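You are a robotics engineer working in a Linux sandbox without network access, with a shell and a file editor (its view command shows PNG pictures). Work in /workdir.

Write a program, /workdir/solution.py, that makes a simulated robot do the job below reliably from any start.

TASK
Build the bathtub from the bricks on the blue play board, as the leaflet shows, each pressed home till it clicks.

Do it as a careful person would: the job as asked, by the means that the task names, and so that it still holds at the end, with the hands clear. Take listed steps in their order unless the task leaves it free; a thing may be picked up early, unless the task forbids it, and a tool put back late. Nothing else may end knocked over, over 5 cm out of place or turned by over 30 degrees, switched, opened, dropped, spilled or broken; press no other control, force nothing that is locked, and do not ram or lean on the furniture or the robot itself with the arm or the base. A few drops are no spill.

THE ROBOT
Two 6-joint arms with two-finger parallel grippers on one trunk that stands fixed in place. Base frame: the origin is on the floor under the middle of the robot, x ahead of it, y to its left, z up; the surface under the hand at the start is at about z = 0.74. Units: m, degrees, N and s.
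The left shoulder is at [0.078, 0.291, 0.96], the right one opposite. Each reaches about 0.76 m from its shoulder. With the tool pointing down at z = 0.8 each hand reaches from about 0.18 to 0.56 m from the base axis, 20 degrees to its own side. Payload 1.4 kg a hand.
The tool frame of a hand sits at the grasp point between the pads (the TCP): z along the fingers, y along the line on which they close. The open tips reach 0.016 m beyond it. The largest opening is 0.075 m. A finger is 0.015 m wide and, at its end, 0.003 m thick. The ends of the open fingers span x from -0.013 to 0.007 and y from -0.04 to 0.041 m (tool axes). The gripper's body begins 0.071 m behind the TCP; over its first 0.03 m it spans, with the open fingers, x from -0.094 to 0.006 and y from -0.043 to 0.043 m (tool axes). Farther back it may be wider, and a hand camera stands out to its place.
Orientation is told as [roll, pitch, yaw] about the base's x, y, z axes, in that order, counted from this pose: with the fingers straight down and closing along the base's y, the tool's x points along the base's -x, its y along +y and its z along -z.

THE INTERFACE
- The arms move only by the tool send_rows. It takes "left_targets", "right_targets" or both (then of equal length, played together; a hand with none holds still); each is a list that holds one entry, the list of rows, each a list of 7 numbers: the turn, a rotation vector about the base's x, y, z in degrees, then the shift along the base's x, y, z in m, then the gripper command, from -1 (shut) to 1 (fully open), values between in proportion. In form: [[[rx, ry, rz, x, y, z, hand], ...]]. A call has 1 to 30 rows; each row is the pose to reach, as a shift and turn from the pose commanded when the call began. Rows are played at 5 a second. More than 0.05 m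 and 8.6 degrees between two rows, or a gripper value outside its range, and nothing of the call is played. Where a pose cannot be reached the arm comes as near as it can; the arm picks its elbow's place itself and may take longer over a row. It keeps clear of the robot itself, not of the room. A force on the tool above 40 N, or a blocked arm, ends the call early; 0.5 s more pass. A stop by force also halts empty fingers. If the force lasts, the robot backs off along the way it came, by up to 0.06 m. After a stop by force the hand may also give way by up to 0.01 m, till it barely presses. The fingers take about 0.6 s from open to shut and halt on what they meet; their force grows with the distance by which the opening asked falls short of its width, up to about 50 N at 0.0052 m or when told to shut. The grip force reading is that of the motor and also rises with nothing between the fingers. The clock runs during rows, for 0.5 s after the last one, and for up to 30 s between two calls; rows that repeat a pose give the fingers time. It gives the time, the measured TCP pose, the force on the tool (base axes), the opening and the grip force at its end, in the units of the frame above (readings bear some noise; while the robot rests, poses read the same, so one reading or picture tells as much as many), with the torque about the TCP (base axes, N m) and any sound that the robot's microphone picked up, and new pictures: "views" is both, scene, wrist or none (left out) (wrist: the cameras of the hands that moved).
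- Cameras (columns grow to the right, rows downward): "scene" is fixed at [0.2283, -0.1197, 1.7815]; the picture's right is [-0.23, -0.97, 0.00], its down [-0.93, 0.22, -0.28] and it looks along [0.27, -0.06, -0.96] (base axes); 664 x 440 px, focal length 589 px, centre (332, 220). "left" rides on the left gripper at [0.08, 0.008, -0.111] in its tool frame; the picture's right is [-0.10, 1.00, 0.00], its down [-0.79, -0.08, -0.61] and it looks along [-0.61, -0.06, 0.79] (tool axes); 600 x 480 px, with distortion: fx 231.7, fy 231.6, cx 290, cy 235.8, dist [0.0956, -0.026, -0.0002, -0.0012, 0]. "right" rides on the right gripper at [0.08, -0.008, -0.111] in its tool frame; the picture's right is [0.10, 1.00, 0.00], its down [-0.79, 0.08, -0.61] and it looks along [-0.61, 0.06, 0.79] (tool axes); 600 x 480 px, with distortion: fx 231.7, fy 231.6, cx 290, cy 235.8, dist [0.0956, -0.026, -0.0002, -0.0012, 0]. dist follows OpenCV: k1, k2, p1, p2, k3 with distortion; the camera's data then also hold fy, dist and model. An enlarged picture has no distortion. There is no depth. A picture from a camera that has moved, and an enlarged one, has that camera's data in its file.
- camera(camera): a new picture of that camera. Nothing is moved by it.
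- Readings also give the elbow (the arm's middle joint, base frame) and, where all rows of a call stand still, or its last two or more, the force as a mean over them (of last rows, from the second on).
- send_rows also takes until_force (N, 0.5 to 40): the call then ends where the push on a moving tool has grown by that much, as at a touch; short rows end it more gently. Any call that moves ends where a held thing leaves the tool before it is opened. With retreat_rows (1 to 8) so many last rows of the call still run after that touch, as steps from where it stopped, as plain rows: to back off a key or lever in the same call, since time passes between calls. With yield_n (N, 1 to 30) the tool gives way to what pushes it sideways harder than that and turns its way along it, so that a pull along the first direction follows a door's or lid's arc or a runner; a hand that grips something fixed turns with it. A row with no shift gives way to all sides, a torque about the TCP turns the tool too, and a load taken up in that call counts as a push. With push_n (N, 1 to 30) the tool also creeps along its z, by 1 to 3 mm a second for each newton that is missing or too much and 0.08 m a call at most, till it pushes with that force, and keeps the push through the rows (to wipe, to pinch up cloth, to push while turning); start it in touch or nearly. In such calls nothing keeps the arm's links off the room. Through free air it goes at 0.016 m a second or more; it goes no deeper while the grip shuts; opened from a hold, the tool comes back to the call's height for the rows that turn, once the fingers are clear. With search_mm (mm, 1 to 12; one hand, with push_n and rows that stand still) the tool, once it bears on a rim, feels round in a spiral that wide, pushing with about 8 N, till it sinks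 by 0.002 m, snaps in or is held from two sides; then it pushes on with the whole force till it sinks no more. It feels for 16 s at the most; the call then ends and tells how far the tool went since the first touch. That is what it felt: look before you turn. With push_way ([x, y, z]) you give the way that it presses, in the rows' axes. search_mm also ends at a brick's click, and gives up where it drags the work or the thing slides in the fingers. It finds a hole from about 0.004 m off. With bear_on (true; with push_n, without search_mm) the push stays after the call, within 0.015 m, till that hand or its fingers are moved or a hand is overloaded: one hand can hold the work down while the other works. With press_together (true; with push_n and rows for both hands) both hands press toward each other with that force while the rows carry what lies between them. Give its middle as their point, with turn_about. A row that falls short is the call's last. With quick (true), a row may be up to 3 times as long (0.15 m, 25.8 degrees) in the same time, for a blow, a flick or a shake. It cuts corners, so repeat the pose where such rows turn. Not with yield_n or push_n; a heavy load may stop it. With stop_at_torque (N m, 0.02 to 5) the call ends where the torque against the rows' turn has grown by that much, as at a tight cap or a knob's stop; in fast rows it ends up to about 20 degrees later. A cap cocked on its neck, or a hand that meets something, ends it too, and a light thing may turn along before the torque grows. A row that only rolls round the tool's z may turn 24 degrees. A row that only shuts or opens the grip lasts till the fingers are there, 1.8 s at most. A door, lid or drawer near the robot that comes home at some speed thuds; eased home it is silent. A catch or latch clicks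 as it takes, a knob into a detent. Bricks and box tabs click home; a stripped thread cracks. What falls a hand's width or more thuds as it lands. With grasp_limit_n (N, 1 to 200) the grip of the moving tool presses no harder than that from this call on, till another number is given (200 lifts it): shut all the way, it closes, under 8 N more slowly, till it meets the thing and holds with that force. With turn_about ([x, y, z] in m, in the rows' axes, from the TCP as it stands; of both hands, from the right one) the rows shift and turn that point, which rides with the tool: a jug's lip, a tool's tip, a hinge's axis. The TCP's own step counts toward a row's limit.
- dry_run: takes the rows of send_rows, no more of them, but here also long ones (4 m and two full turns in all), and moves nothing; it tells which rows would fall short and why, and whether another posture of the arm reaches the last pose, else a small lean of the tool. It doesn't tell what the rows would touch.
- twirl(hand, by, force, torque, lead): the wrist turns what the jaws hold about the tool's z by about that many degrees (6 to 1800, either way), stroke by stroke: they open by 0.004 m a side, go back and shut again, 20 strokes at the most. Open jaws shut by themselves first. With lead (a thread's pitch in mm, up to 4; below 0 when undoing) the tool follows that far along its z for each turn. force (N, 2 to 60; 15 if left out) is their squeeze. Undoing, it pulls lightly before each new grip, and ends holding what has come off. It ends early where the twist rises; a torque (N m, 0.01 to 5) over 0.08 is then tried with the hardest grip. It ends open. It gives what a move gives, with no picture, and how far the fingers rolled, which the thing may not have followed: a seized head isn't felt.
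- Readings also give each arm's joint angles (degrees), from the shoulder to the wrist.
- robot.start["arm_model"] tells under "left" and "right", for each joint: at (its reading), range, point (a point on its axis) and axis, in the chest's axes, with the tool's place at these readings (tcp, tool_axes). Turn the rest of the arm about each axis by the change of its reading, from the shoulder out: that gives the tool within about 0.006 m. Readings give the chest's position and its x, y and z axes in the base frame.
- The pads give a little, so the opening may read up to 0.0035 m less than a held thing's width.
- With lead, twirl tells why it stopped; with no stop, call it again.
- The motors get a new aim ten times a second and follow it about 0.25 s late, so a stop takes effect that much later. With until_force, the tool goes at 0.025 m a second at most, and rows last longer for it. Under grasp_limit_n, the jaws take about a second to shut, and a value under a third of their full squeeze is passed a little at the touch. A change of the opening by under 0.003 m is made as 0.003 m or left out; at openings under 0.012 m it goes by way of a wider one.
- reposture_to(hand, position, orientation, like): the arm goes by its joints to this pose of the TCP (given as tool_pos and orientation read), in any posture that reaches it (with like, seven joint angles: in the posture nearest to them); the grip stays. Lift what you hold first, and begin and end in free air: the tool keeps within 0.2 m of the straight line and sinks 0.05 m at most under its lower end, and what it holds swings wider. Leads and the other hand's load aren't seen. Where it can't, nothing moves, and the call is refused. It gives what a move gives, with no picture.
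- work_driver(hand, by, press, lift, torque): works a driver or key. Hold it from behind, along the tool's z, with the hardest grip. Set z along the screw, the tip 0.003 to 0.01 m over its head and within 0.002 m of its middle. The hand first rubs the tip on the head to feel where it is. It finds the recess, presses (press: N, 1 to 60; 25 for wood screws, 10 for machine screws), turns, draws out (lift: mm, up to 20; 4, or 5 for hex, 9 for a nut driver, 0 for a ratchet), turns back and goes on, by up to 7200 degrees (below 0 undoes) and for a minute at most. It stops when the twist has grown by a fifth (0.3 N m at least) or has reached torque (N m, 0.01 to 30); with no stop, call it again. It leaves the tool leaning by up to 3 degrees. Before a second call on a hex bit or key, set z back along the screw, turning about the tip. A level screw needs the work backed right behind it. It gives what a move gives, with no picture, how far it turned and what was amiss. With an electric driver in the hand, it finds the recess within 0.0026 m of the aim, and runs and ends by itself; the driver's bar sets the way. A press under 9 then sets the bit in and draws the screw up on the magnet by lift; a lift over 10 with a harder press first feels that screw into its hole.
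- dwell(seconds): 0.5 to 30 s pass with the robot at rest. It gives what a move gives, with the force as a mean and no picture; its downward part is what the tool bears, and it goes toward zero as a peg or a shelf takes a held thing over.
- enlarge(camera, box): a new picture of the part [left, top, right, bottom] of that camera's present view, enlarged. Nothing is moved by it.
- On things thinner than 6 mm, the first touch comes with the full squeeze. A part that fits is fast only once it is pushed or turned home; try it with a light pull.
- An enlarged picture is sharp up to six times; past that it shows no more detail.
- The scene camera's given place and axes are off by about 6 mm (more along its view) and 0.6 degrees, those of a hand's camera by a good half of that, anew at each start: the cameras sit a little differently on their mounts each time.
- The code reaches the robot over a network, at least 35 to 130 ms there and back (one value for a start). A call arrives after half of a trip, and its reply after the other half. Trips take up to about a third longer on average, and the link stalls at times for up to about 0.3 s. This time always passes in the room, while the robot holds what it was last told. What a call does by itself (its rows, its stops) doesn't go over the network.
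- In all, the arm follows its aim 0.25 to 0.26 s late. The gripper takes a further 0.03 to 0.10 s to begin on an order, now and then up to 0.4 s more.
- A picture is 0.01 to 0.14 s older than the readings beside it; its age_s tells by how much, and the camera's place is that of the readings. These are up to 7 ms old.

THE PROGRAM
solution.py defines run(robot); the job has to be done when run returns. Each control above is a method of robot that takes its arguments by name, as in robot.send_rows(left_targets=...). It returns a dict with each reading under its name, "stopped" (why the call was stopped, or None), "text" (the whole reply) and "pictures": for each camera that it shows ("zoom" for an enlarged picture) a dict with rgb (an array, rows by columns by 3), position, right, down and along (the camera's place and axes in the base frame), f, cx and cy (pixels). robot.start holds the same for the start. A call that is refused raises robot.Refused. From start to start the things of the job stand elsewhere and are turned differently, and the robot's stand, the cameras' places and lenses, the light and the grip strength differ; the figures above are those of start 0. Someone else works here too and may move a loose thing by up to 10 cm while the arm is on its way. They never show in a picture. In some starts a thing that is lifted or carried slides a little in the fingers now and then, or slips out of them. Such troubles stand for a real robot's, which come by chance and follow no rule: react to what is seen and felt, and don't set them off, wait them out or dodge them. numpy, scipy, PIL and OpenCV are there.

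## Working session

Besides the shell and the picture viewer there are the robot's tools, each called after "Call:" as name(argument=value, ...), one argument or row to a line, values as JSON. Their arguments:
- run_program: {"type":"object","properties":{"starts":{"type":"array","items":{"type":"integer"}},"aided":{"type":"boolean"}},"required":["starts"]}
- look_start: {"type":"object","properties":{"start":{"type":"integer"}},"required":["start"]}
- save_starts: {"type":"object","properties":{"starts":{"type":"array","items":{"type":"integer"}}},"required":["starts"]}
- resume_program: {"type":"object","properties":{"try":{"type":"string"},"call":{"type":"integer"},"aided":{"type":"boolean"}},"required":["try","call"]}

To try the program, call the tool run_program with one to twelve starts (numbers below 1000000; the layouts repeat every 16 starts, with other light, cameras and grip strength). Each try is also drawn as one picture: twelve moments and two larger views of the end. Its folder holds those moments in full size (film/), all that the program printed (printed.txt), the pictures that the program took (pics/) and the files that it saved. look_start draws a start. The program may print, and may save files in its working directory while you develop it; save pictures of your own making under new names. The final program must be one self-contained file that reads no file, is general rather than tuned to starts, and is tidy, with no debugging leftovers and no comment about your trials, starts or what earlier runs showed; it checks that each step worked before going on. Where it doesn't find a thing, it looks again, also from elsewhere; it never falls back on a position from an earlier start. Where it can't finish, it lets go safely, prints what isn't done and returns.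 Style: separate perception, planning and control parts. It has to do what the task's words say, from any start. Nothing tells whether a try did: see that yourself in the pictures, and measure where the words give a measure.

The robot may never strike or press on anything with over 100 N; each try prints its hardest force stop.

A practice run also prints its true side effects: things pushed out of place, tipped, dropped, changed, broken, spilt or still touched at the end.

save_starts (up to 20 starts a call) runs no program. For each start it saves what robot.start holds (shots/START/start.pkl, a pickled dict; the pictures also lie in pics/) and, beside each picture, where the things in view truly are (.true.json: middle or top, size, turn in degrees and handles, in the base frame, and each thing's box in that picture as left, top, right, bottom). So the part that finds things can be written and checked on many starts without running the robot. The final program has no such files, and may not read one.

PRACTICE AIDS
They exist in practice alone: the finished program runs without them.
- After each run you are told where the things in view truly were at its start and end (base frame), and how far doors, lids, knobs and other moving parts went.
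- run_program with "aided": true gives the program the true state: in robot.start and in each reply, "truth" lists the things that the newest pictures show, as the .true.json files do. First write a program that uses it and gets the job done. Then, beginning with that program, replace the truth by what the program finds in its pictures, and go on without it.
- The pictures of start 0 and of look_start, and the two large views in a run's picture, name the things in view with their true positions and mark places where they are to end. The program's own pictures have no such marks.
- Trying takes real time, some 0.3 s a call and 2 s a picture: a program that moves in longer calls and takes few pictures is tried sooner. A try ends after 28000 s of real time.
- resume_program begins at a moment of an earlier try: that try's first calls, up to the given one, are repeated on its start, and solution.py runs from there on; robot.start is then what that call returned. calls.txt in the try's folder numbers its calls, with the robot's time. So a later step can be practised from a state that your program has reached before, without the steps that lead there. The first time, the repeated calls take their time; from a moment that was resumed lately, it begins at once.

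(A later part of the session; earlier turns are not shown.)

View /workdir/runs/039_start100/film.png

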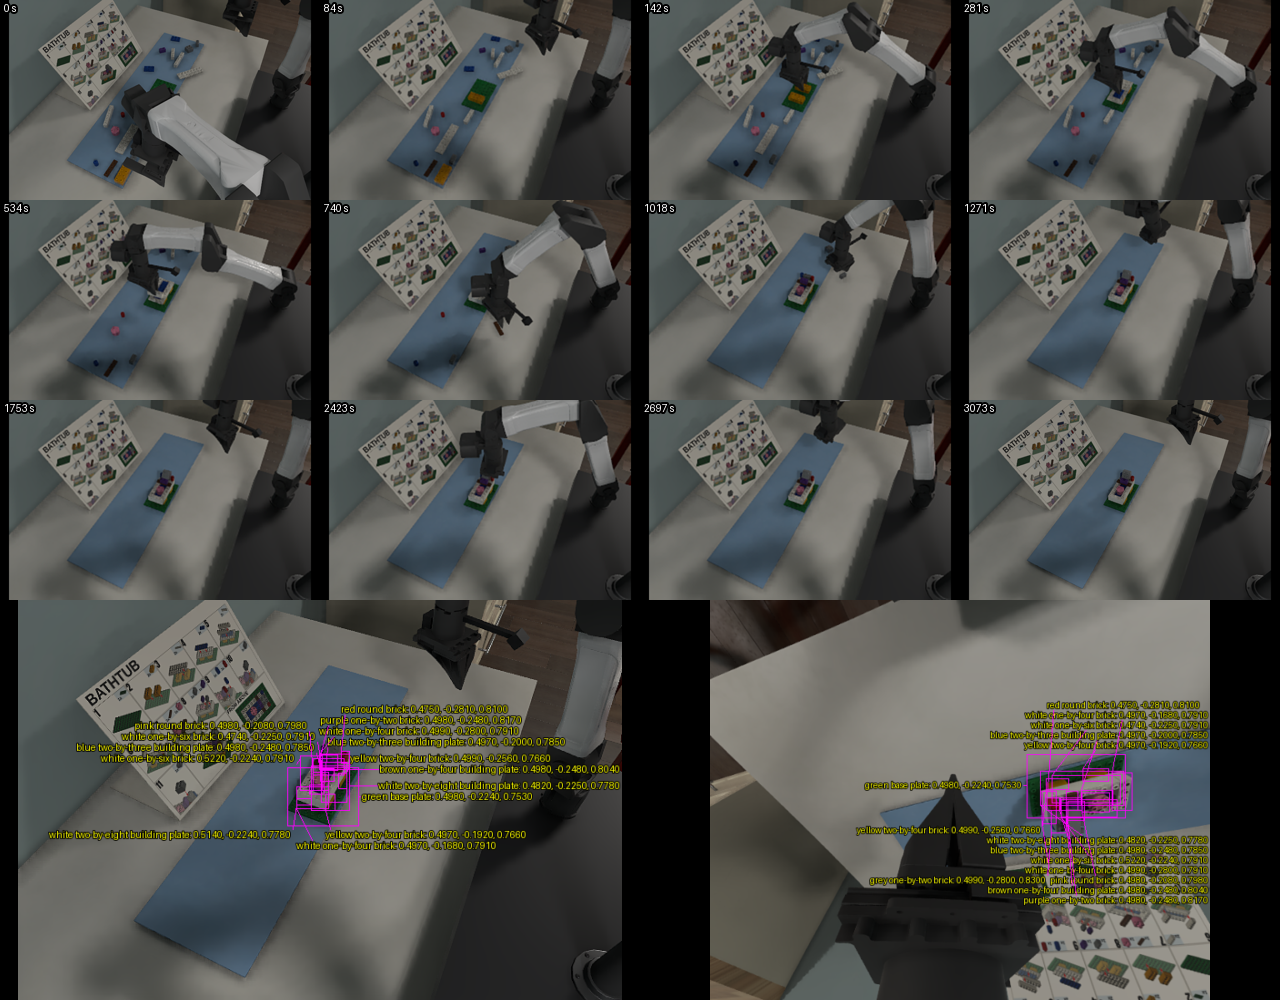

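View /workdir/runs/039_start106/film.png

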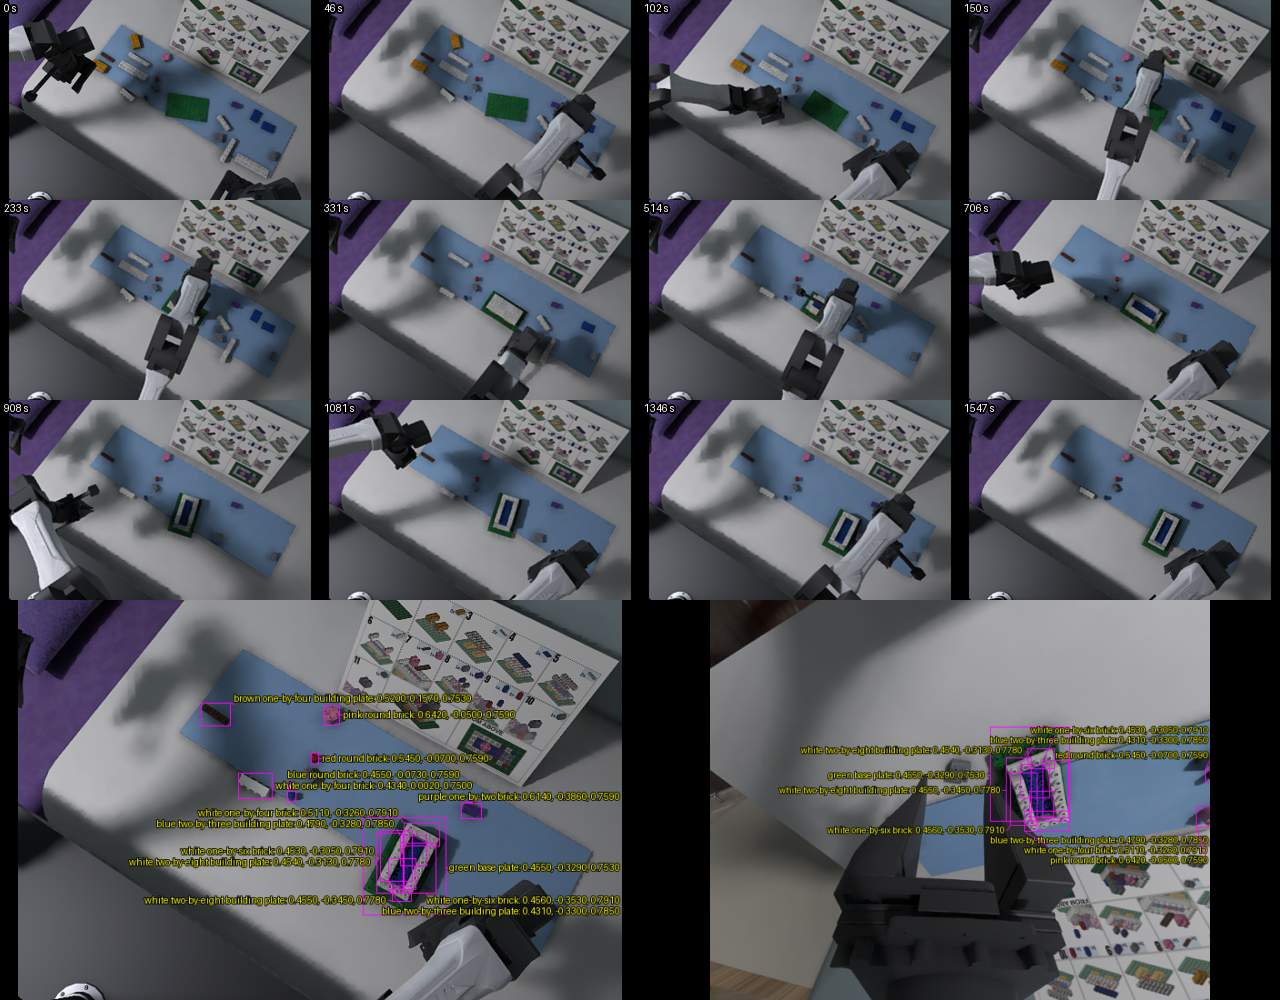

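```bash
cd /workdir/dev; cat g6_build.py
```

```text
# =============================================================================
# Control: the job
# =============================================================================

SURVEY_ROUNDS = ((0, 385), (12, 385), (6, 375), (-8, 300))
PRESSING, TAMPING = (29, 38), (24, 36)
JUST_GRIPPED, CARRIED = (3, 0.5, 0.1), (0.15, 0.5, 4)
FLUSH = 1.5
MOVES_PER_BRICK, SEARCHES = 16, 3


class Defeat(Exception):
    """The job cannot be finished."""


class Handler:
    """Looks at the table with the cameras of both hands, picks parts up and sets them down."""

    def __init__(self, robot):
        self.right, self.left = self.arms = Arm(robot, "right"), Arm(robot, "left")
        self.scene, self.rounds = Scene(), cycle(SURVEY_ROUNDS)
        self.active, self.held = self.right, None

    @property
    def held_place(self):
        return self.active.pose @ inverse(self.held.hold)

    @property
    def is_low(self):
        return self.active.pose[2, 3] < BOARD + 140

    @property
    def grip_is_empty(self):
        return self.active.width < self.held.grasp.width - 5

    def check_grip(self):
        if self.held is not None and self.grip_is_empty:
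            raise Setback(f"the {self.held.part.kind} slipped out")

    def travel(self, arm, goal, opening=None):
        """Move one arm to a pose over all parts, after the other arm has made room."""
        if self.active is not arm:
            self.active = self.left if arm is self.right else self.right
            self.travel(self.active, resting(self.active))
            self.active, arm.adrift = arm, True
        scene, load = self.scene, []
        if self.held is not None:
            scene = scene.without(self.held.part)
            load = [apply(inverse(self.held.hold), self.held.part.model.edges[::8, :3])]
        arm.anchor()
        clear, onward = route(arm, scene, goal, max(arm.opening, opening or 0, arm.width), load)
        if clear and opening is not None:
            arm.follow(clear)
            clear = []
        arm.follow(clear + onward, opening)
        self.check_grip()

    def view_from(self, arm, tool):
        """A top view and the upright parts in it. Since they stand level, they also tell the arm's error."""
        self.travel(arm, tool)
        if not arm.calibrated:
            arm.calibrate()
        if arm.opening > 6:
            arm.rest(6, rows=3)
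        view, board = arm.top_view(), self.scene.board
        found = find_upright(view, self.scene.built)
        change = levelling([(part.place, in_room_axes(fit.information, view.camera),
                             BOARD if board is None else board.ground(part.middle)) for part, fit in found.items()],
                           arm.pose[:3, 3], (5, 3, 3))
        arm.correct(change @ arm.pose)
        view.camera = change @ view.camera
        for part in found:
            part.place = change @ part.place
        keep(view, found)
        return view, list(found)

    def survey(self, near=None):
        """Look the table over till all bricks are known, first around a point if one is given."""
        scene, views = self.scene, []
        for part in scene.parts:
            part.fresh = False
        stations = lookouts(self.arms, *next(self.rounds))
        if near is not None:
            stations.sort(key=lambda station: norm(station[1][:2, 3] - near[:2]))
            stations.insert(0, lookout_over(self.arms, near))
        for count, station in enumerate(stations + lookouts(self.arms, *next(self.rounds)), 1):
            views.append(self.view_from(*station))
            if scene.board is None and count >= len(stations):
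                scene.board = find_board([board_rim(*view) for view in views])
            if scene.board is not None:
                scene.take_in(views)
                views = []
                log('survey', 'missing', [str(k) for k in scene.missing])
                if not scene.missing:
                    return

    def screens(self, part):
        """The things that may hide some of a part, as (model, pose)."""
        carried = self.held.part if self.held is not None else None
        return [(other.model, self.held_place if other is carried else other.place)
                for other in self.scene.without(part).parts
                if other is carried or norm(other.middle - part.middle) < 130 and not other.lost]

    def sight(self, part, reach, region=None):
        """Find a part near its known place, mend that place and the arm's error by it, and give the picture."""
        arm = self.active
        for reach in (reach, 30):
            picture = arm.picture(part.corners if region is None else region, reach + 5)
            found = find_near(picture, part, reach, self.screens(part))
            if found is not None:
                break
        else:
            part.lost = True
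            raise Setback(f"the {part.kind} is not where it was")
        up = found.place[:3, :3] @ up_axis(part.place)
        part.level &= angle_between(up, Z) < 5 or self.held is not None
        if part.level:
            pivot = shift(*arm.pose[:3, 3])
            change = pivot @ pose(turn_onto(up, Z)) @ inverse(pivot)
            change = shift(0, 0, part.middle[2] - apply(change, found.middle)[2]) @ change
            arm.correct(change @ arm.pose)
            found.place, picture.camera = change @ found.place, change @ picture.camera
        log('  sight moved', found.middle - part.middle, 'yaw %.1f' % difference(found.place, part.place)[5], 'E', arm.error)
        self.scene.relocate(part, found.place)
        return picture

    def sight_held(self, picture=None, spreads=CARRIED):
        """Measure how the held part sits in the fingers; False if it is not seen there."""
        arm, held, tub = self.active, self.held, self.scene.tub
        picture = picture or arm.picture(apply(self.held_place, held.part.model.corners), 8)
        others = [(tub.model, tub.place)] if tub not in (None, held.part) else []
        hold = find_in_fingers(picture, arm.tool_in_camera, arm.width, held, spreads, others)
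        if hold is not None:
            held.hold = hold
        return hold is not None

    def grip(self, arm, part, grasp):
        """Take hold of a part; False if it turns out to lie so that the grasp does not suit it."""
        log('PICK', part.kind, arm.side, 'at', part.middle, 'tilt %.0f' % part.tilt, 'studs' * grasp.by_studs, 'tool z', (part.place @ grasp.hold)[:3, 2], 't', arm.reply['time'])
        self.travel(arm, backed_off(part.place @ grasp.hold, 40), grasp.opening)
        self.sight(part, 24)
        for other in neighbours(self.scene, part, grasp):
            picture = arm.picture(other.corners, 19)
            found = find_near(picture, other, 14, self.screens(other), least_edges=60)
            if found is not None:
                log('  neighbour moved', found.middle - other.middle)
                other.place = settled(found, self.scene.board, picture.camera[:3, 3]) if other.level else found.place
        opening = widest_opening(arm, self.scene, part, grasp)
        if opening is None:
            log('UNSUITED', arm.margin(part.place @ grasp.hold))
            return False
        tool = part.place @ grasp.hold
        arm.glide(backed_off(tool, 34), backed_off(tool, 9 if grasp.by_studs else 22), opening=opening)
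        self.sight(part, 6)
        allowed = (1.8, 1.5, 1.4) if grasp.by_studs else (1.8, 3.5, 2.8 if grasp.lands else 1.4)
        if not self.home_in(part, grasp.hold, allowed, grasp.lands):
            log('UNSTRADDLED')
            arm.glide(backed_off(arm.pose, 40), free=False)
            return False
        arm.rest(0, rows=3)
        log('  shut w %.1f of %.1f' % (arm.width, grasp.width), 'from %.0f' % opening)
        if not -5 < arm.width - grasp.width < 2.5:
            arm.rest(opening, rows=3)
            raise Setback(f"the fingers did not close on the {part.kind}")
        error = difference(inverse(part.place @ grasp.hold) @ arm.pose, pose())
        hold = grasp.shut @ nudged(pose(), error * [1, 0, 1, 0, 1, 0])
        self.held = Held(part, grasp, hold, hold)
        self.sight_held(spreads=JUST_GRIPPED)
        self.held.anchor = self.held.hold
        return True

    def lift(self):
        lifted = shift(0, 0, 14) @ self.active.pose
        self.active.glide(lifted, backed_off(lifted, 12), pace=13)

    def home_in(self, part, hold, allowed, lands, region=None):
        """Bring the tool to a pose in a part's frame; False if its error stays larger than allowed."""
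        arm, gain, miss = self.active, np.full(3, 0.7), np.zeros(3)
        arm.glide(shift(0, 0, -2.5 * lands) @ part.place @ hold, pace=6, free=False)
        for attempt in range(7):
            self.sight(part, 6, region)
            error = apply(inverse(part.place @ hold), arm.pose[:3, 3])
            log('  at', error)
            if (np.abs(error) < allowed + attempt * np.array([0.2, 0.15, 0.2])).all():
                return True
            last, miss = miss, difference(arm.pose, part.place @ hold)[:3]
            gain[miss * last < -2] *= 0.55
            arm.trim(arm.pose[:3, 3], np.r_[gain * miss, 0], False, lands)
        return False

    def set_down(self, place):
        """Carry the held part to a place on the ground, and leave it there."""
        self.travel(self.active, shift(0, 0, 22) @ place @ self.held.hold)
        self.sight_held()
        self.active.lower(place @ self.held.hold)
        log('DOWN', self.held.part.kind, difference(self.held_place, place), 't', self.active.reply['time'])
        self.leave()

    def drag(self, place):
        """Slide the held part over the ground to a place, and leave it there."""
        self.active.glide(shift(0, 0, -1) @ place @ self.held.hold, pace=6, free=False)
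        log('DRAGGED', place[:3, 3], difference(self.held_place, place), 't', self.active.reply['time'])
        self.leave()

    def leave(self):
        """Let go of a part that rests on the ground, and see that it stands there."""
        arm, held, part = self.active, self.held, self.held.part
        part.place = self.held_place
        part.place = settled(part, self.scene.board, part.middle + 1000 * Z)
        part.level, part.view, self.held = True, None, None
        arm.rest(held.grasp.opening, rows=3)
        arm.glide(backed_off(arm.pose, 12), backed_off(arm.pose, 40), free=False)
        self.sight(part, 14)

    def let_go(self):
        """Let go of the held brick on the tub, and raise the hand."""
        arm, held, self.held = self.active, self.held, None
        self.scene.loose.remove(held.part)
        arm.rest(release_opening(held.grasp), rows=3)
        arm.glide(shift(0, 0, 26) @ arm.pose, pace=9, free=False)

    def empty_hand(self):
        """Put down what the hand still holds, and draw it back. A brick that the studs may hold stays on them."""
        arm, held = self.active, self.held
        if held is not None:
            arm.rest(0)
            if self.grip_is_empty:
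                held.part.lost, self.held = True, None
            elif held.perched:
                arm.lower(arm.pose)
                self.let_go()
            else:
                arm.glide(shift(0, 0, 25) @ arm.pose, free=False)
                spots = parking_spots(self.right, self.scene.board, arm.pose[:3, 3]) * (held.part.kind != BASE)
                place = plan_set_down(arm, self.scene, held.part, held.grasp, spots)
                return self.set_down(held.part.place if place is None else place)
        if self.is_low:
            arm.glide(backed_off(arm.pose, 35), free=False)

    def put_down_here(self):
        """As a last resort, lower a held part where it is till something bears it, and let go."""
        arm, held = self.active, self.held
        if held is not None:
            arm.lower(shift(0, 0, BOARD - apply(self.held_place, held.part.kind.corners)[:, 2].min()) @ arm.pose)
            self.held = None
            arm.rest(held.grasp.opening, rows=3)
            arm.glide(backed_off(arm.pose, 40), free=False)


class Builder(Handler):
    """Works through the leaflet with the right arm."""

    def __init__(self, robot):
        super().__init__(robot)
        self.planner, self.fastened = Planner(self.arms, self.scene), 0
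        self.setbacks = (Setback, robot.Refused, np.linalg.LinAlgError)

    @property
    def unclicked(self):
        """How many bricks on the tub are not home: each clicks as it goes home, and pops if it comes loose again."""
        return self.scene.built - sum(arm.clicks - arm.pops for arm in self.arms)

    def over_seat(self, step, height, shy=0.0):
        """The tool's pose with the held brick over its place, shy of the bricks beside it."""
        away = -shy * sum((direction for direction, _ in walls(step)), np.zeros(3))
        return self.scene.tub.place @ shift(*away + height * Z) @ step.place @ self.held.hold

    def around(self, step):
        """The corners of the region around a step's place."""
        x, y = np.maximum(step.kind.half[:2] + 2, 38)
        return apply(self.scene.tub.place @ step.place, list(product((-x, x), (-y, y), (0, 20))))

    def gauge(self, step, reach):
        """Where the held brick is from its place, seen in one picture of both."""
        tub = self.scene.tub
        self.check_grip()
        region = np.vstack([self.around(step), apply(self.held_place, self.held.part.model.corners)])
        picture = self.sight(tub, reach, region)
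        if not self.sight_held(picture) and reach > 8:
            raise Setback(f"the {step.kind} does not sit in the fingers as it should")
        reading = Reading(step, tub.place, self.held_place, picture.camera[:3, 3])
        log(' gauge', reading.error, 'h %.2f x %.2f lean %.2f' % (reading.centred_height, reading.across, reading.lean), 'level', reading.level, 't', self.right.reply['time'])
        return reading

    def set_brick(self, step):
        """Bring the held brick onto its studs, press it home and let go."""
        arm, held, scene = self.right, self.held, self.scene
        log('SET', step.kind)
        self.travel(arm, self.over_seat(step, max(scene.tub.model.high[2] - step.place[2, 3], 0) + 12, 2))
        self.gauge(step, 20)
        for _ in range(6):
            if finger_room(step, held.hold, held.grasp) < 0.3 or angle_between(held.hold[:3, 2], -Z) > 7:
                raise Setback(f"the {step.kind} has slid in the fingers")
            self.approach(step)
            held.perched = True
            if self.seat(step):
                self.let_go()
                return scene.add_brick()
            if self.is_caught(step):
                self.let_go()
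                return self.adopt(step)
            held.perched = False
            log('ANEW')
        raise Setback(f"the {step.kind} would not go onto its studs")

    def approach(self, step):
        """Lower the held brick onto its place in stages."""
        arm = self.right
        wall = max([STUD_HEIGHT] + [height for _, height in walls(step)])
        for height in (wall + 6, STUD_HEIGHT + 6) if wall > 10 else (wall + 5,):
            arm.glide(self.over_seat(step, height, 2.5 if wall > 10 else 0.6), free=False)
            if height > wall:
                arm.anchor()
            self.gauge(step, 5)
        arm.glide(self.over_seat(step, -1, 0.3), pace=5, free=False)

    def seat(self, step):
        """Hop the held brick about till the studs enter it, and press it; whether it clicked home."""
        arm, last, action, presses, stuck, clicked, doubt = self.right, None, None, 0, 0, False, 1.5
        for _ in range(26):
            reading = self.gauge(step, 4)
            if clicked and reading.is_home(2.3):
                return True
            if action == "hop":
                presses, stuck = (presses, stuck + 1) if reading.is_like(last) else (0, 0)
            if action == "lower" and reading.height > last.height - 1:
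                doubt = reading.clearance + 1
            on_studs = reading.on_studs(0.2 * min(stuck, 3))
            if reading.astray and not on_studs or presses > 3 or presses > 1 and reading.is_home(FLUSH):
                return False
            if on_studs and (action != "press" or presses == 1 and reading.centred_height < 3.7):
                action, presses, clicks = "press", presses + 1, arm.clicks
                arm.press(reading.middle, PRESSING[presses > 1], -reading.error[3:])
                clicked |= arm.clicks > clicks
            elif reading.clearance > doubt:
                action = "lower"
                arm.glide(self.over_seat(step, -1), pace=5, free=False)
            else:
                feeling = np.r_[0.45 * turn(137 * presses * Z)[0, :2], 0, 0] * (presses > 1)
                again, action = action == "hop" and reading.level == last.level, "hop"
                log('   hop', reading.miss + feeling, 'lift %.2f' % arm.lift, arm.slack[:, 3:].ravel())
                arm.trim(reading.place[:3, 3], reading.miss + feeling, again, True)
            last = reading
        return False

    def is_caught(self, step):
        """Whether the studs hold the held brick: lifted a little, it does not come away from the tub."""
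        arm, before = self.right, self.gauge(step, 4)
        if before.is_home(FLUSH) or before.height > 9:
            return before.is_home(FLUSH)
        start = arm.pose
        arm.glide(shift(0, 0, 10) @ start, pace=5, free=False)
        caught = self.gauge(step, 6).height < before.height + 2.5
        log('CAUGHT' if caught else 'FREE', difference(arm.pose, start))
        if caught:
            arm.lower(start, 12)
        return caught

    def hover(self, step):
        """Hold the shut fingers over a step's place. Give their pose on its brick, and a picture of the place."""
        tub, tool = self.scene.tub, plan_tamping(self.right, self.scene, step)
        if tool is None:
            raise Setback(f"the place of the {step.kind} is out of reach")
        self.travel(self.right, backed_off(tub.place @ tool, 25), 0)
        return tool, self.sight(tub, 20, self.around(step))

    def tamp(self, step, tool, force):
        """Press a step's brick with the shut fingertips that hover over it; whether something was heard."""
        arm, tub = self.right, self.scene.tub
        sounds = arm.clicks + arm.pops
        log('TAMP', step.kind, LEAFLET.index(step), 'unclicked', self.unclicked, 'call', arm.robot.calls)
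        arm.glide(backed_off(tub.place @ tool, 9), pace=8, free=False)
        self.sight(tub, 6, self.around(step))
        if self.home_in(tub, tool, (2.2, 1.6, 5), True, self.around(step)):
            arm.press(apply(arm.pose, TIP * Z), force)
        arm.glide(shift(0, 0, 25) @ arm.pose, pace=9, free=False)
        return arm.clicks + arm.pops > sounds

    def adopt(self, step):
        """See to a brick that may be on the tub but has not clicked: tamp it home, or else list it as a loose one."""
        scene = self.scene
        brick = Part(step.kind, scene.tub.place @ step.place, model_of(step.kind))
        scene.loose.append(brick)
        log('ADOPT', step.kind)
        for force in (*TAMPING, None):
            tool, picture = self.hover(step)
            height = height_on_tub(picture, step, scene.tub)
            if height is None or height < FLUSH or force is None:
                break
            self.tamp(step, tool, force)
        scene.loose.remove(brick)
        if height is not None and height < FLUSH:
            return scene.add_brick()
        brick.place = scene.tub.place @ shift(0, 0, STUD_HEIGHT) @ step.place
        brick = find_near(picture, brick, 25, [(scene.tub.model, scene.tub.place)], least_edges=40)
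        scene.loose += [brick] * (brick is not None)

    def fasten(self):
        """Tamp the bricks that were set last, till all are known to be home."""
        scene = self.scene
        log('DONE', scene.built, 'unclicked', self.unclicked, 't', self.right.reply['time'], 'call', self.right.robot.calls, 'rt %.0f' % (time.time() - T0))
        if self.unclicked > 0:
            steps = [step for step in LEAFLET[:scene.built][::-1] if plan_tamping(self.right, scene, step) is not None]
            for force, step in product(TAMPING, steps[:5]):
                for _ in range(4):
                    if self.unclicked <= 0 or not self.tamp(step, self.hover(step)[0], force):
                        break
            log('FASTENED unclicked', self.unclicked)
        self.fastened = scene.built

    def advance(self):
        """Make the next move that the job needs."""
        scene, planner, step = self.scene, self.planner, LEAFLET[self.scene.built]
        if not scene.known(step.kind):
            raise Setback(f"the {step.kind} is not in sight")
        move = planner.next_move()
        if move is None:
            raise Setback(f"no grasp leads on toward setting the {step.kind}")
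        move.part.place = move.start
        planner.failures.append((move.arm, move.start @ move.grasp.hold))
        if not self.grip(move.arm, move.part, move.grasp):
            move.arm.adrift = True
            return
        planner.sitings[scene.built] += move.part is scene.tub
        if move.part is scene.tub and scene.built:
            self.drag(move.goal)
        elif move.goal is not None:
            self.lift()
            self.set_down(move.goal)
        else:
            self.lift()
            self.set_brick(step)
        scene.tub.place = facing_right(scene.tub.place, scene.built)
        planner.failures.clear()

    def recover(self):
        """Empty the hand and look again: first where the work is, and at last on the tub for the next brick."""
        scene, near = self.scene, None
        if scene.board is not None:
            self.active.adrift = True
            wanted = [part.middle for part in scene.known(scene.needed[:2][-1])]
            near = wanted[0] if wanted and not self.is_low else self.active.pose[:3, 3]
            self.empty_hand()
        for _ in range(SEARCHES):
            self.survey(near)
            wanted = [step for step in LEAFLET[scene.built:][:1] if step.kind in scene.missing]
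            if wanted and scene.known(BASE) and plan_tamping(self.right, scene, wanted[0]) is not None:
                self.adopt(wanted[0])
            unseen = [kind for kind in scene.needed[:2] if not scene.known(kind)]
            if not unseen:
                return
        raise Defeat(f"the {unseen[0]} is nowhere to be seen")

    def build(self):
        """Set all bricks, with a new look at the table after each setback."""
        moves, in_doubt = 0, True
        while self.fastened < len(LEAFLET):
            built = self.scene.built
            try:
                if in_doubt:
                    self.recover()
                    in_doubt = False
                log('== call', self.right.robot.calls, 'cpu %.0f rt %.0f' % (time.process_time(), time.time() - T0), freeze(self))
                if self.fastened < self.scene.built:
                    self.fasten()
                else:
                    self.advance()
            except self.setbacks as setback:
                print(f"Looking again, because {setback}.")
                log('SETBACK call', self.right.robot.calls)
                in_doubt = True
            moves = moves + 1 if self.scene.built == built else 0
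            if moves >= MOVES_PER_BRICK:
                raise Defeat("no move leads on")

    def withdraw(self):
        """Empty the hand and take it away from the table."""
        for action in (self.empty_hand, self.put_down_here, lambda: self.travel(self.right, resting(self.right))):
            try:
                action()
            except self.setbacks as setback:
                print(f"While drawing back, {setback}.")

    def report(self):
        left = [f"{step.kind} (step {step.number})" for step in LEAFLET[self.scene.built:]]
        if left:
            print("Not set: " + ", ".join(left))
        if self.unclicked > 0:
            print(f"Not heard to click home: {self.unclicked} of the bricks on the tub.")
        elif not left:
            print("The bathtub is built; every brick has clicked home.")


def run(robot):
    robot = rec(robot)
    builder = Builder(robot)
    try:
        builder.build()
    except Defeat as defeat:
        print(f"Giving up, because {defeat}.")
    finally:
        builder.withdraw()
        builder.report()
        log(dump(builder))
```

```bash
cd /workdir/dev; sed -n 1,330p g3_survey.py
```

```text
# =============================================================================
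# Perception: finding bricks and the board from above
# =============================================================================

SCALE = 2.0
STUD_LEVEL = BOARD + 17
VIEW_LIMITS = np.array([310, 200])


@cache
def model_of(kind):
    return Model([(kind, pose())], 1.5 if kind.studs_x < 6 else 2.0, 16 if len(kind.studs) < 10 else 12)


@cache
def tub_model(count):
    """The base with the first so many bricks of the leaflet on it."""
    return Model([(BASE, pose())] + [(step.kind, step.place) for step in LEAFLET[:count]])


@dataclass(eq=False)
class Part:
    """A brick, or the base with all that is built on it, somewhere in the room."""

    kind: Kind
    place: np.ndarray
    model: Model
    evidence: float = 0.0
    level: bool = False
    fresh: bool = False
    view: object = None
    lost: bool = False

    @property
    def middle(self):
        return apply(self.place, [0, 0, self.kind.height / 2])

    @property
    def corners(self):
        return apply(self.place, self.model.corners)

    @property
    def tilt(self):
        return angle_between(self.place[:3, 2], Z)

    @property
    def sure(self):
        """Stray edges can pass for a toppled brick, so it takes more evidence than one that shows its studs."""
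        return not self.lost and (self.tilt < 45 or self.evidence > 0.69)

    @property
    def outline(self):
        return cv2.convexHull(apply(self.place, self.kind.corners)[:, :2].astype(np.float32))

    def overlaps(self, other):
        if self.kind == other.kind and norm(self.middle - other.middle) < (14 if self.view is other.view else 40):
            return True
        shared = cv2.intersectConvexConvex(self.outline, other.outline)[0]
        return shared > 0.3 * min(cv2.contourArea(self.outline), cv2.contourArea(other.outline))


def top_view(tiles, camera):
    """Join pictures from one camera pose into one that looks straight down from there."""
    f = SCALE * (camera[2, 3] - STUD_LEVEL)
    axes = turn(heading(camera[:3, 0]) * Z) @ np.diag([1.0, -1, -1])
    to_view = axes.T @ camera[:3, :3]
    rays = np.vstack([tile.ray(np.array([[0, 0], [0, 1], [1, 0], [1, 1]]) * tile.size) for tile in tiles]) @ to_view.T
    corners = np.clip(f * rays[:, :2] / np.maximum(rays[:, 2:], 0.05), -VIEW_LIMITS * SCALE, VIEW_LIMITS * SCALE)
    origin, size = corners.min(0), tuple(np.ptp(corners, axis=0).astype(int))
    lens = np.array([[f, 0, -origin[0]], [0, f, -origin[1]], [0, 0, 1]])
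    canvas, covered = np.zeros((*size[::-1], 3), np.float32), np.zeros(size[::-1], bool)
    for tile in tiles:
        warp = lens @ to_view @ np.linalg.inv([[tile.f, 0, tile.centre[0]], [0, tile.f, tile.centre[1]], [0, 0, 1]])
        colours = cv2.warpPerspective(tile.rgb, warp, size, flags=cv2.INTER_CUBIC, borderMode=cv2.BORDER_REPLICATE)
        valid = cv2.warpPerspective(1 - tile.blocked, warp, size, flags=cv2.INTER_NEAREST) > 0
        shared = valid & covered
        gain = canvas[shared].mean(0) / colours[shared].mean(0) if shared.sum() > 200 else 1.0
        canvas[valid & ~covered] = (colours * gain)[valid & ~covered]
        covered |= valid
    view = Picture(np.clip(canvas, 0, 255).astype(np.uint8), f, -origin, pose(axes, camera[:3, 3]))
    view.blocked = cv2.dilate((~covered).astype(np.uint8), np.ones((7, 7), np.uint8))
    return view


def on_level(view, pixels, height):
    """The points of the room that show at these pixels, if they lie at this height."""
    rays = view.ray(pixels) @ view.camera[:3, :3].T
    return view.camera[:3, 3] + rays * (height - view.camera[2, 3]) / rays[..., 2:]


def hue(colour):
    colour = np.asarray(colour, float) + 4
    return colour / colour.sum(-1, keepdims=True)


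def hue_error(hues, kind):
    """How far hues are from a kind's own; 1 where they are nearer to that of another kind of the same size."""
    errors = {other: np.linalg.norm(hues - hue(COLOURS[other.colour]), axis=-1)
              for other in KINDS if np.array_equal(other.half, kind.half)}
    return np.where(errors[kind] <= np.min(list(errors.values()), axis=0), errors[kind], 1.0)


def find_studs(view):
    """Pixels and colours of the studs in a top view: a dark hole inside a round rim."""
    log = np.log(view.smooth)
    gx, gy = cv2.Sobel(log, cv2.CV_32F, 1, 0, scale=1 / 8), cv2.Sobel(log, cv2.CV_32F, 0, 1, scale=1 / 8)
    mean = np.ones((1, 3), np.float32) / 3
    xx, yy, xy, gx, gy = [cv2.transform(v, mean) for v in (gx * gx, gy * gy, gx * gy, gx, gy)]
    weight = ((view.blocked == 0) / (xx + yy + 0.02 ** 2)).astype(np.float32)
    y, x = np.mgrid[-13:14, -13:14] / SCALE
    angle, score = np.arctan2(y, x), 0
    for field, radius, pattern in ((0.7 * gx * weight ** 0.5, HOLE_RADIUS, np.cos(angle)),
                                   (0.7 * gy * weight ** 0.5, HOLE_RADIUS, np.sin(angle)),
                                   (0.3 * (xx - yy) * weight, STUD_RADIUS, np.cos(2 * angle)),
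                                   (0.6 * xy * weight, STUD_RADIUS, np.sin(2 * angle))):
        ring = np.exp(-0.5 * ((np.hypot(x, y) - radius) / 0.35) ** 2)
        score = score + cv2.filter2D(field, -1, (ring * pattern / ring.sum()).astype(np.float32))
    rows, columns = np.nonzero((score >= cv2.dilate(score, np.ones((29, 29), np.uint8))) & (score > 0.57))
    return np.c_[columns, rows].astype(float), cv2.blur(view.rgb, (13, 13))[rows, columns]


def stud_grids(pixels, colours):
    """Studs of one colour on a common grid, each group as their numbers and their cells."""
    points, hues = pixels / SCALE, hue(colours)
    alike = np.linalg.norm(hues[:, None] - hues, axis=2) < 0.1
    misfit = np.abs(np.linalg.norm(points[:, None] - points, axis=2) - PITCH) + 99 * ~alike
    grids = []
    for seed, partner in sorted(zip(*np.nonzero(np.triu(misfit < 2.5))), key=misfit.__getitem__):
        if any(seed in cells and partner in cells for cells in grids):
            continue
        along = points[partner] - points[seed]
        axes = np.array([along, PITCH * unit(along[::-1] * [1, -1])])
        cells, queue = {seed: np.zeros(2, int)}, [seed]
        for stud in queue:
            for move in ((1, 0), (-1, 0), (0, 1), (0, -1), (2, 0), (-2, 0)):
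                miss = np.linalg.norm(points - points[stud] - move @ axes, axis=1) + 99 * ~alike[stud]
                if miss.min() < 2.5 and miss.argmin() not in cells:
                    cells[miss.argmin()] = cells[stud] + move
                    queue.append(miss.argmin())
        grids.append(cells)
    grids += [{i: np.zeros(2, int)} for i in range(len(points)) if not any(i in cells for cells in grids)]
    return [(list(cells), np.array(list(cells.values()))) for cells in grids]


def grid_places(view, kind, pixels, cells):
    """Level poses of a brick that explain a grid of studs and leave no stud in plain view unfound."""
    top = kind.height + STUD_HEIGHT
    points = on_level(view, pixels, BOARD + top)[:, :2] @ [1, 1j]
    studs = kind.studs + top * Z
    for quarter in range(2 if kind.symmetry == 180 else 1):
        grid = PITCH * (cells @ [1, 1j]) * 1j ** quarter
        grid -= grid.real.min() + 1j * grid.imag.min()
        yaw = np.angle(np.vdot(grid - grid.mean(), points - points.mean()))
        for corner in studs[:, :2] @ [1, 1j]:
            own = grid + corner
            if own.real.max() < kind.half[0] and own.imag.max() < kind.half[1]:
                origin = points.mean() - own.mean() * np.exp(1j * yaw)
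                place = pose(turn(np.degrees(yaw) * Z), (origin.real, origin.imag, BOARD))
                shown = view.usable(view.project(apply(inverse(view.camera) @ place, studs)), 10)
                if len(cells) >= max(0.72 * shown.sum(), 0.5 * len(studs)):
                    yield place


def green_patches(view):
    """For each green area: its points in the room, and the direction of its straight sides."""
    colours = cv2.blur(view.rgb, (5, 5)).astype(np.float32) + 4
    green = (colours[..., 1] > 1.3 * np.maximum(colours[..., 0], colours[..., 2])) & (view.blocked == 0)
    green = cv2.morphologyEx(green.astype(np.uint8), cv2.MORPH_OPEN, np.ones((5, 5), np.uint8))
    count, labels = cv2.connectedComponents(cv2.dilate(green, np.ones((41, 41), np.uint8)))
    for label in range(1, count):
        rows, columns = np.nonzero(green * (labels == label))
        if len(rows) > 3000:
            pixels = np.c_[columns, rows]
            hull = cv2.convexHull(pixels)[:, 0]
            rim = np.vstack([np.linspace(a, b, int(norm(b - a) / 4) + 1) for a, b in zip(hull, np.roll(hull, 1, 0))])
            rim = rim[(cv2.dilate(view.blocked, np.ones((11, 11), np.uint8)) == 0)[tuple(rim.astype(int).T[::-1])]]
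            points, rim = on_level(view, pixels[::5], BOARD + PLATE), on_level(view, rim, BOARD + PLATE)

            def straightness(yaw):
                own = (rim @ turn(yaw * Z))[:, :2]
                return np.exp(-np.minimum(own - own.min(0), own.max(0) - own) / 1.5).sum()

            if len(rim) > 20:
                yield points, max(np.arange(0, 90, 0.5), key=straightness)


def base_places(points, yaw):
    """Level poses in which the base covers these points and is flush with them on two sides."""
    for axes in (turn(yaw * Z), turn((yaw + 90) * Z)):
        low, high = np.percentile(points @ axes, (0.2, 99.8), axis=0)
        spare = (BASE.half - (high - low) / 2)[:2]
        if spare.min() > -9:
            for offset in product(*[(-room, room) if room > 2.5 else (0,) for room in spare]):
                yield pose(axes, axes @ np.r_[(low + high)[:2] / 2 + offset, BOARD])


def fit_part(view, kind, model, place, level=False):
    """Fit a part near a pose in the room; its evidence is the share of its edges that the picture shows."""
    back = inverse(view.camera)
    shifts, turns = ((20, 20, 0.3), (0.2, 0.2, 20)) if level else ((20, 20, 6), (6, 6, 20))
    prior = belief(back @ place, back[:3, :3], shifts, turns)
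    fit = refine(view, model, back @ place, (8, 6, 4, 4, 3, 2, 2), prior=prior)
    evidence = fit.support.sum() / len(model.seen_from(inverse(fit.place)[:3, 3]))
    return Part(kind, view.camera @ fit.place, model, evidence, level, True, view.token), fit


def find_tub(view, built):
    """The base with so many bricks on it, found by its colour, with its fit."""
    model, back, found = tub_model(built), inverse(view.camera), []
    for points, yaw in green_patches(view):
        for place, half_turn in product(base_places(points, yaw), (0,) if is_symmetric(built) else (0, 180)):
            place = back @ facing_right(place @ spin(Z, half_turn), built)
            fit = track(view, model, place, 6, belief(place, back[:3, :3], (10, 10, 4), (2, 2, 4)))
            if fit.score > 0.45:
                found.append(fit_part(view, BASE, model, view.camera @ fit.place))
    found = [(part, fit) for part, fit in found if fit.score > 0.6 and part.evidence > 0.35]
    return sorted(found, key=lambda entry: -entry[1].score)[:1]


def find_upright(view, built):
    """The tub and all bricks of a top view that show their studs, each with its fit."""
    pixels, colours = find_studs(view)
    found = dict(find_tub(view, built))
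    for members, cells in stud_grids(pixels, colours):
        colour = np.median(hue(colours[members]), axis=0)
        for kind in KINDS:
            if kind != BASE and hue_error(colour, kind) < 0.14:
                for place in grid_places(view, kind, pixels[members], cells):
                    part, fit = fit_part(view, kind, model_of(kind), place)
                    if fit.score < 0.78:
                        top = shift(*apply(place, kind.height * Z))
                        leaning = fit_part(view, kind, part.model, top @ spin(Y, -16) @ inverse(top) @ place)
                        part, fit = max((part, fit), leaning, key=lambda entry: entry[1].score)
                    if fit.score > 0.6 and part.evidence > 0.5:
                        found[part] = fit
    return {part: found[part] for part in without_doubles(found)}


def find_again(view, part):
    """A known part, if the view shows it at or near its place."""
    back = inverse(view.camera)
    place = back @ part.place
    fit = track(view, part.model, place, 14, belief(place, back[:3, :3], (10, 10, 3), (1, 1, 4)))
    evidence = fit.support.sum() / len(part.model.seen_from(inverse(fit.place)[:3, 3]))
    again = Part(part.kind, view.camera @ fit.place, part.model, evidence - 0.1, part.level, True, view.token)
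    if part.level:
        sight = again.middle - view.camera[:3, 3]
        again.place = shift(*sight * (part.middle[2] - again.middle[2]) / sight[2]) @ again.place
    return [again] if evidence > 0.55 and (part.kind == BASE or has_colour(view, again)) else []


def cover(view, parts):
    """A mask of the pixels that these parts take up."""
    mask = np.zeros_like(view.blocked)
    for part in parts:
        for kind, place in part.model.members:
            corners = kind.corners + np.sign(kind.corners - Z) * [1.5, 1.5, 0] + (kind.corners * Z > 0) * STUD_HEIGHT
            pixels = view.project(apply(inverse(view.camera) @ part.place @ place, corners))
            cv2.fillConvexPoly(mask, cv2.convexHull(np.clip(pixels, -1e4, 1e4).round().astype(np.int32)), 1)
    return mask


def has_colour(view, part):
    mask, pixels = 0 * view.blocked, view.project(apply(inverse(view.camera) @ part.place, part.model.edges[:, :3]))
    cv2.fillConvexPoly(mask, cv2.convexHull(np.clip(pixels, -1e4, 1e4).round().astype(np.int32)), 1)
    errors = hue_error(hue(view.smooth[mask > view.blocked] - 14), part.kind)
    saturation = norm(hue(COLOURS[part.kind.colour]) - 1 / 3)
    return len(errors) > 0 and np.percentile(errors, 30) < 0.11 + 0.15 * saturation


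def find_toppled(view, kind, known, board):
    """Bricks of a kind that lie on a side or on their studs, away from the known parts."""
    masked = view.masked(view.blocked | cover(view, known))
    back, model, guesses = inverse(view.camera), model_of(kind), []
    sides = [spin(X, 90), spin(Y, 90)][:(kind.height == BRICK) + (kind.studs_x == 2 * kind.studs_y)]
    middle = on_level(view, view.size / 2, TABLE)
    for attitude in (spin(X, 180), *sides):
        for yaw in np.arange(0, 360, min(15, 180 / kind.half[0])):
            place = set_on(spin(Z, yaw) @ attitude, kind, (*middle[:2], (TABLE + BOARD) / 2))
            rows = model.seen_from(apply(inverse(place), middle + 5000 * Z))
            upper = apply(place, rows[:, :3])[:, 2] > apply(place, model.centre)[2] - 3
            rows = rows[upper & (np.abs(rows[:, 3:6] @ place[2, :3]) < 0.5)]
            table = slide(masked, rows[::1 + len(rows) // 120], back @ place, view.size.max() / 2, 4)
            guesses += [(value, view.camera @ moved_in_view(view, model, back @ place, pixels))
                        for value, pixels in peaks(table, 2, 4)]
    found = []
    for _, place in sorted(guesses, key=lambda guess: -guess[0])[:12]:
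        for level in (False, True):
            part = Part(kind, place, model)
            part, _ = fit_part(masked, kind, model, settled(part, board, view.camera[:3, 3]), level)
            place = part.place
        before_leaflet = part.middle[0] < np.polyval(board.back, part.middle[1]) + 35
        if part.evidence > 0.58 and before_leaflet and has_colour(masked, part):
            found.append(part)
    return without_doubles(found)


def set_on(place, kind, spot):
    """The pose with this orientation that has the brick's middle over a spot and its lowest point on it."""
    points = np.vstack([kind.corners, kind.studs + (kind.height + STUD_HEIGHT) * Z]) @ place[:3, :3].T
    return pose(place[:3, :3], np.asarray(spot) - np.r_[points[:8, :2].mean(0), points[:, 2].min()])


def up_axis(place):
    """The axis of a brick's own frame that points most nearly upward."""
    index = np.abs(place[2, :3]).argmax()
    return np.eye(3)[index] * np.sign(place[2, index])


def settled(part, board, eye):
    """A part's pose, set level on the ground along the line of sight."""
    place = part.place
    if part.kind.round and abs(place[2, 2]) < 0.7:
        place = place @ spin(Z, heading(place[2, :2]) - 90)
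    place = pose(turn_onto(place[:3, :3] @ up_axis(place), Z) @ place[:3, :3])
    ground = float(board.ground(part.middle))
    height = Part(part.kind, set_on(place, part.kind, ground * Z), part.model).middle[2]
    middle = eye + (part.middle - eye) * (height - eye[2]) / (part.middle[2] - eye[2])
    return set_on(place, part.kind, (*middle[:2], ground))


def grounded(view, part, board):
    """The part level on its ground, unless the view plainly shows it leaning."""
    place = settled(part, board, view.camera[:3, 3])
    level, _ = fit_part(view, part.kind, part.model, place, level=True)
    if level.evidence > part.evidence - 0.03 or part.tilt < 2.5:
        level.place = settled(level, board, view.camera[:3, 3])
        return level
```

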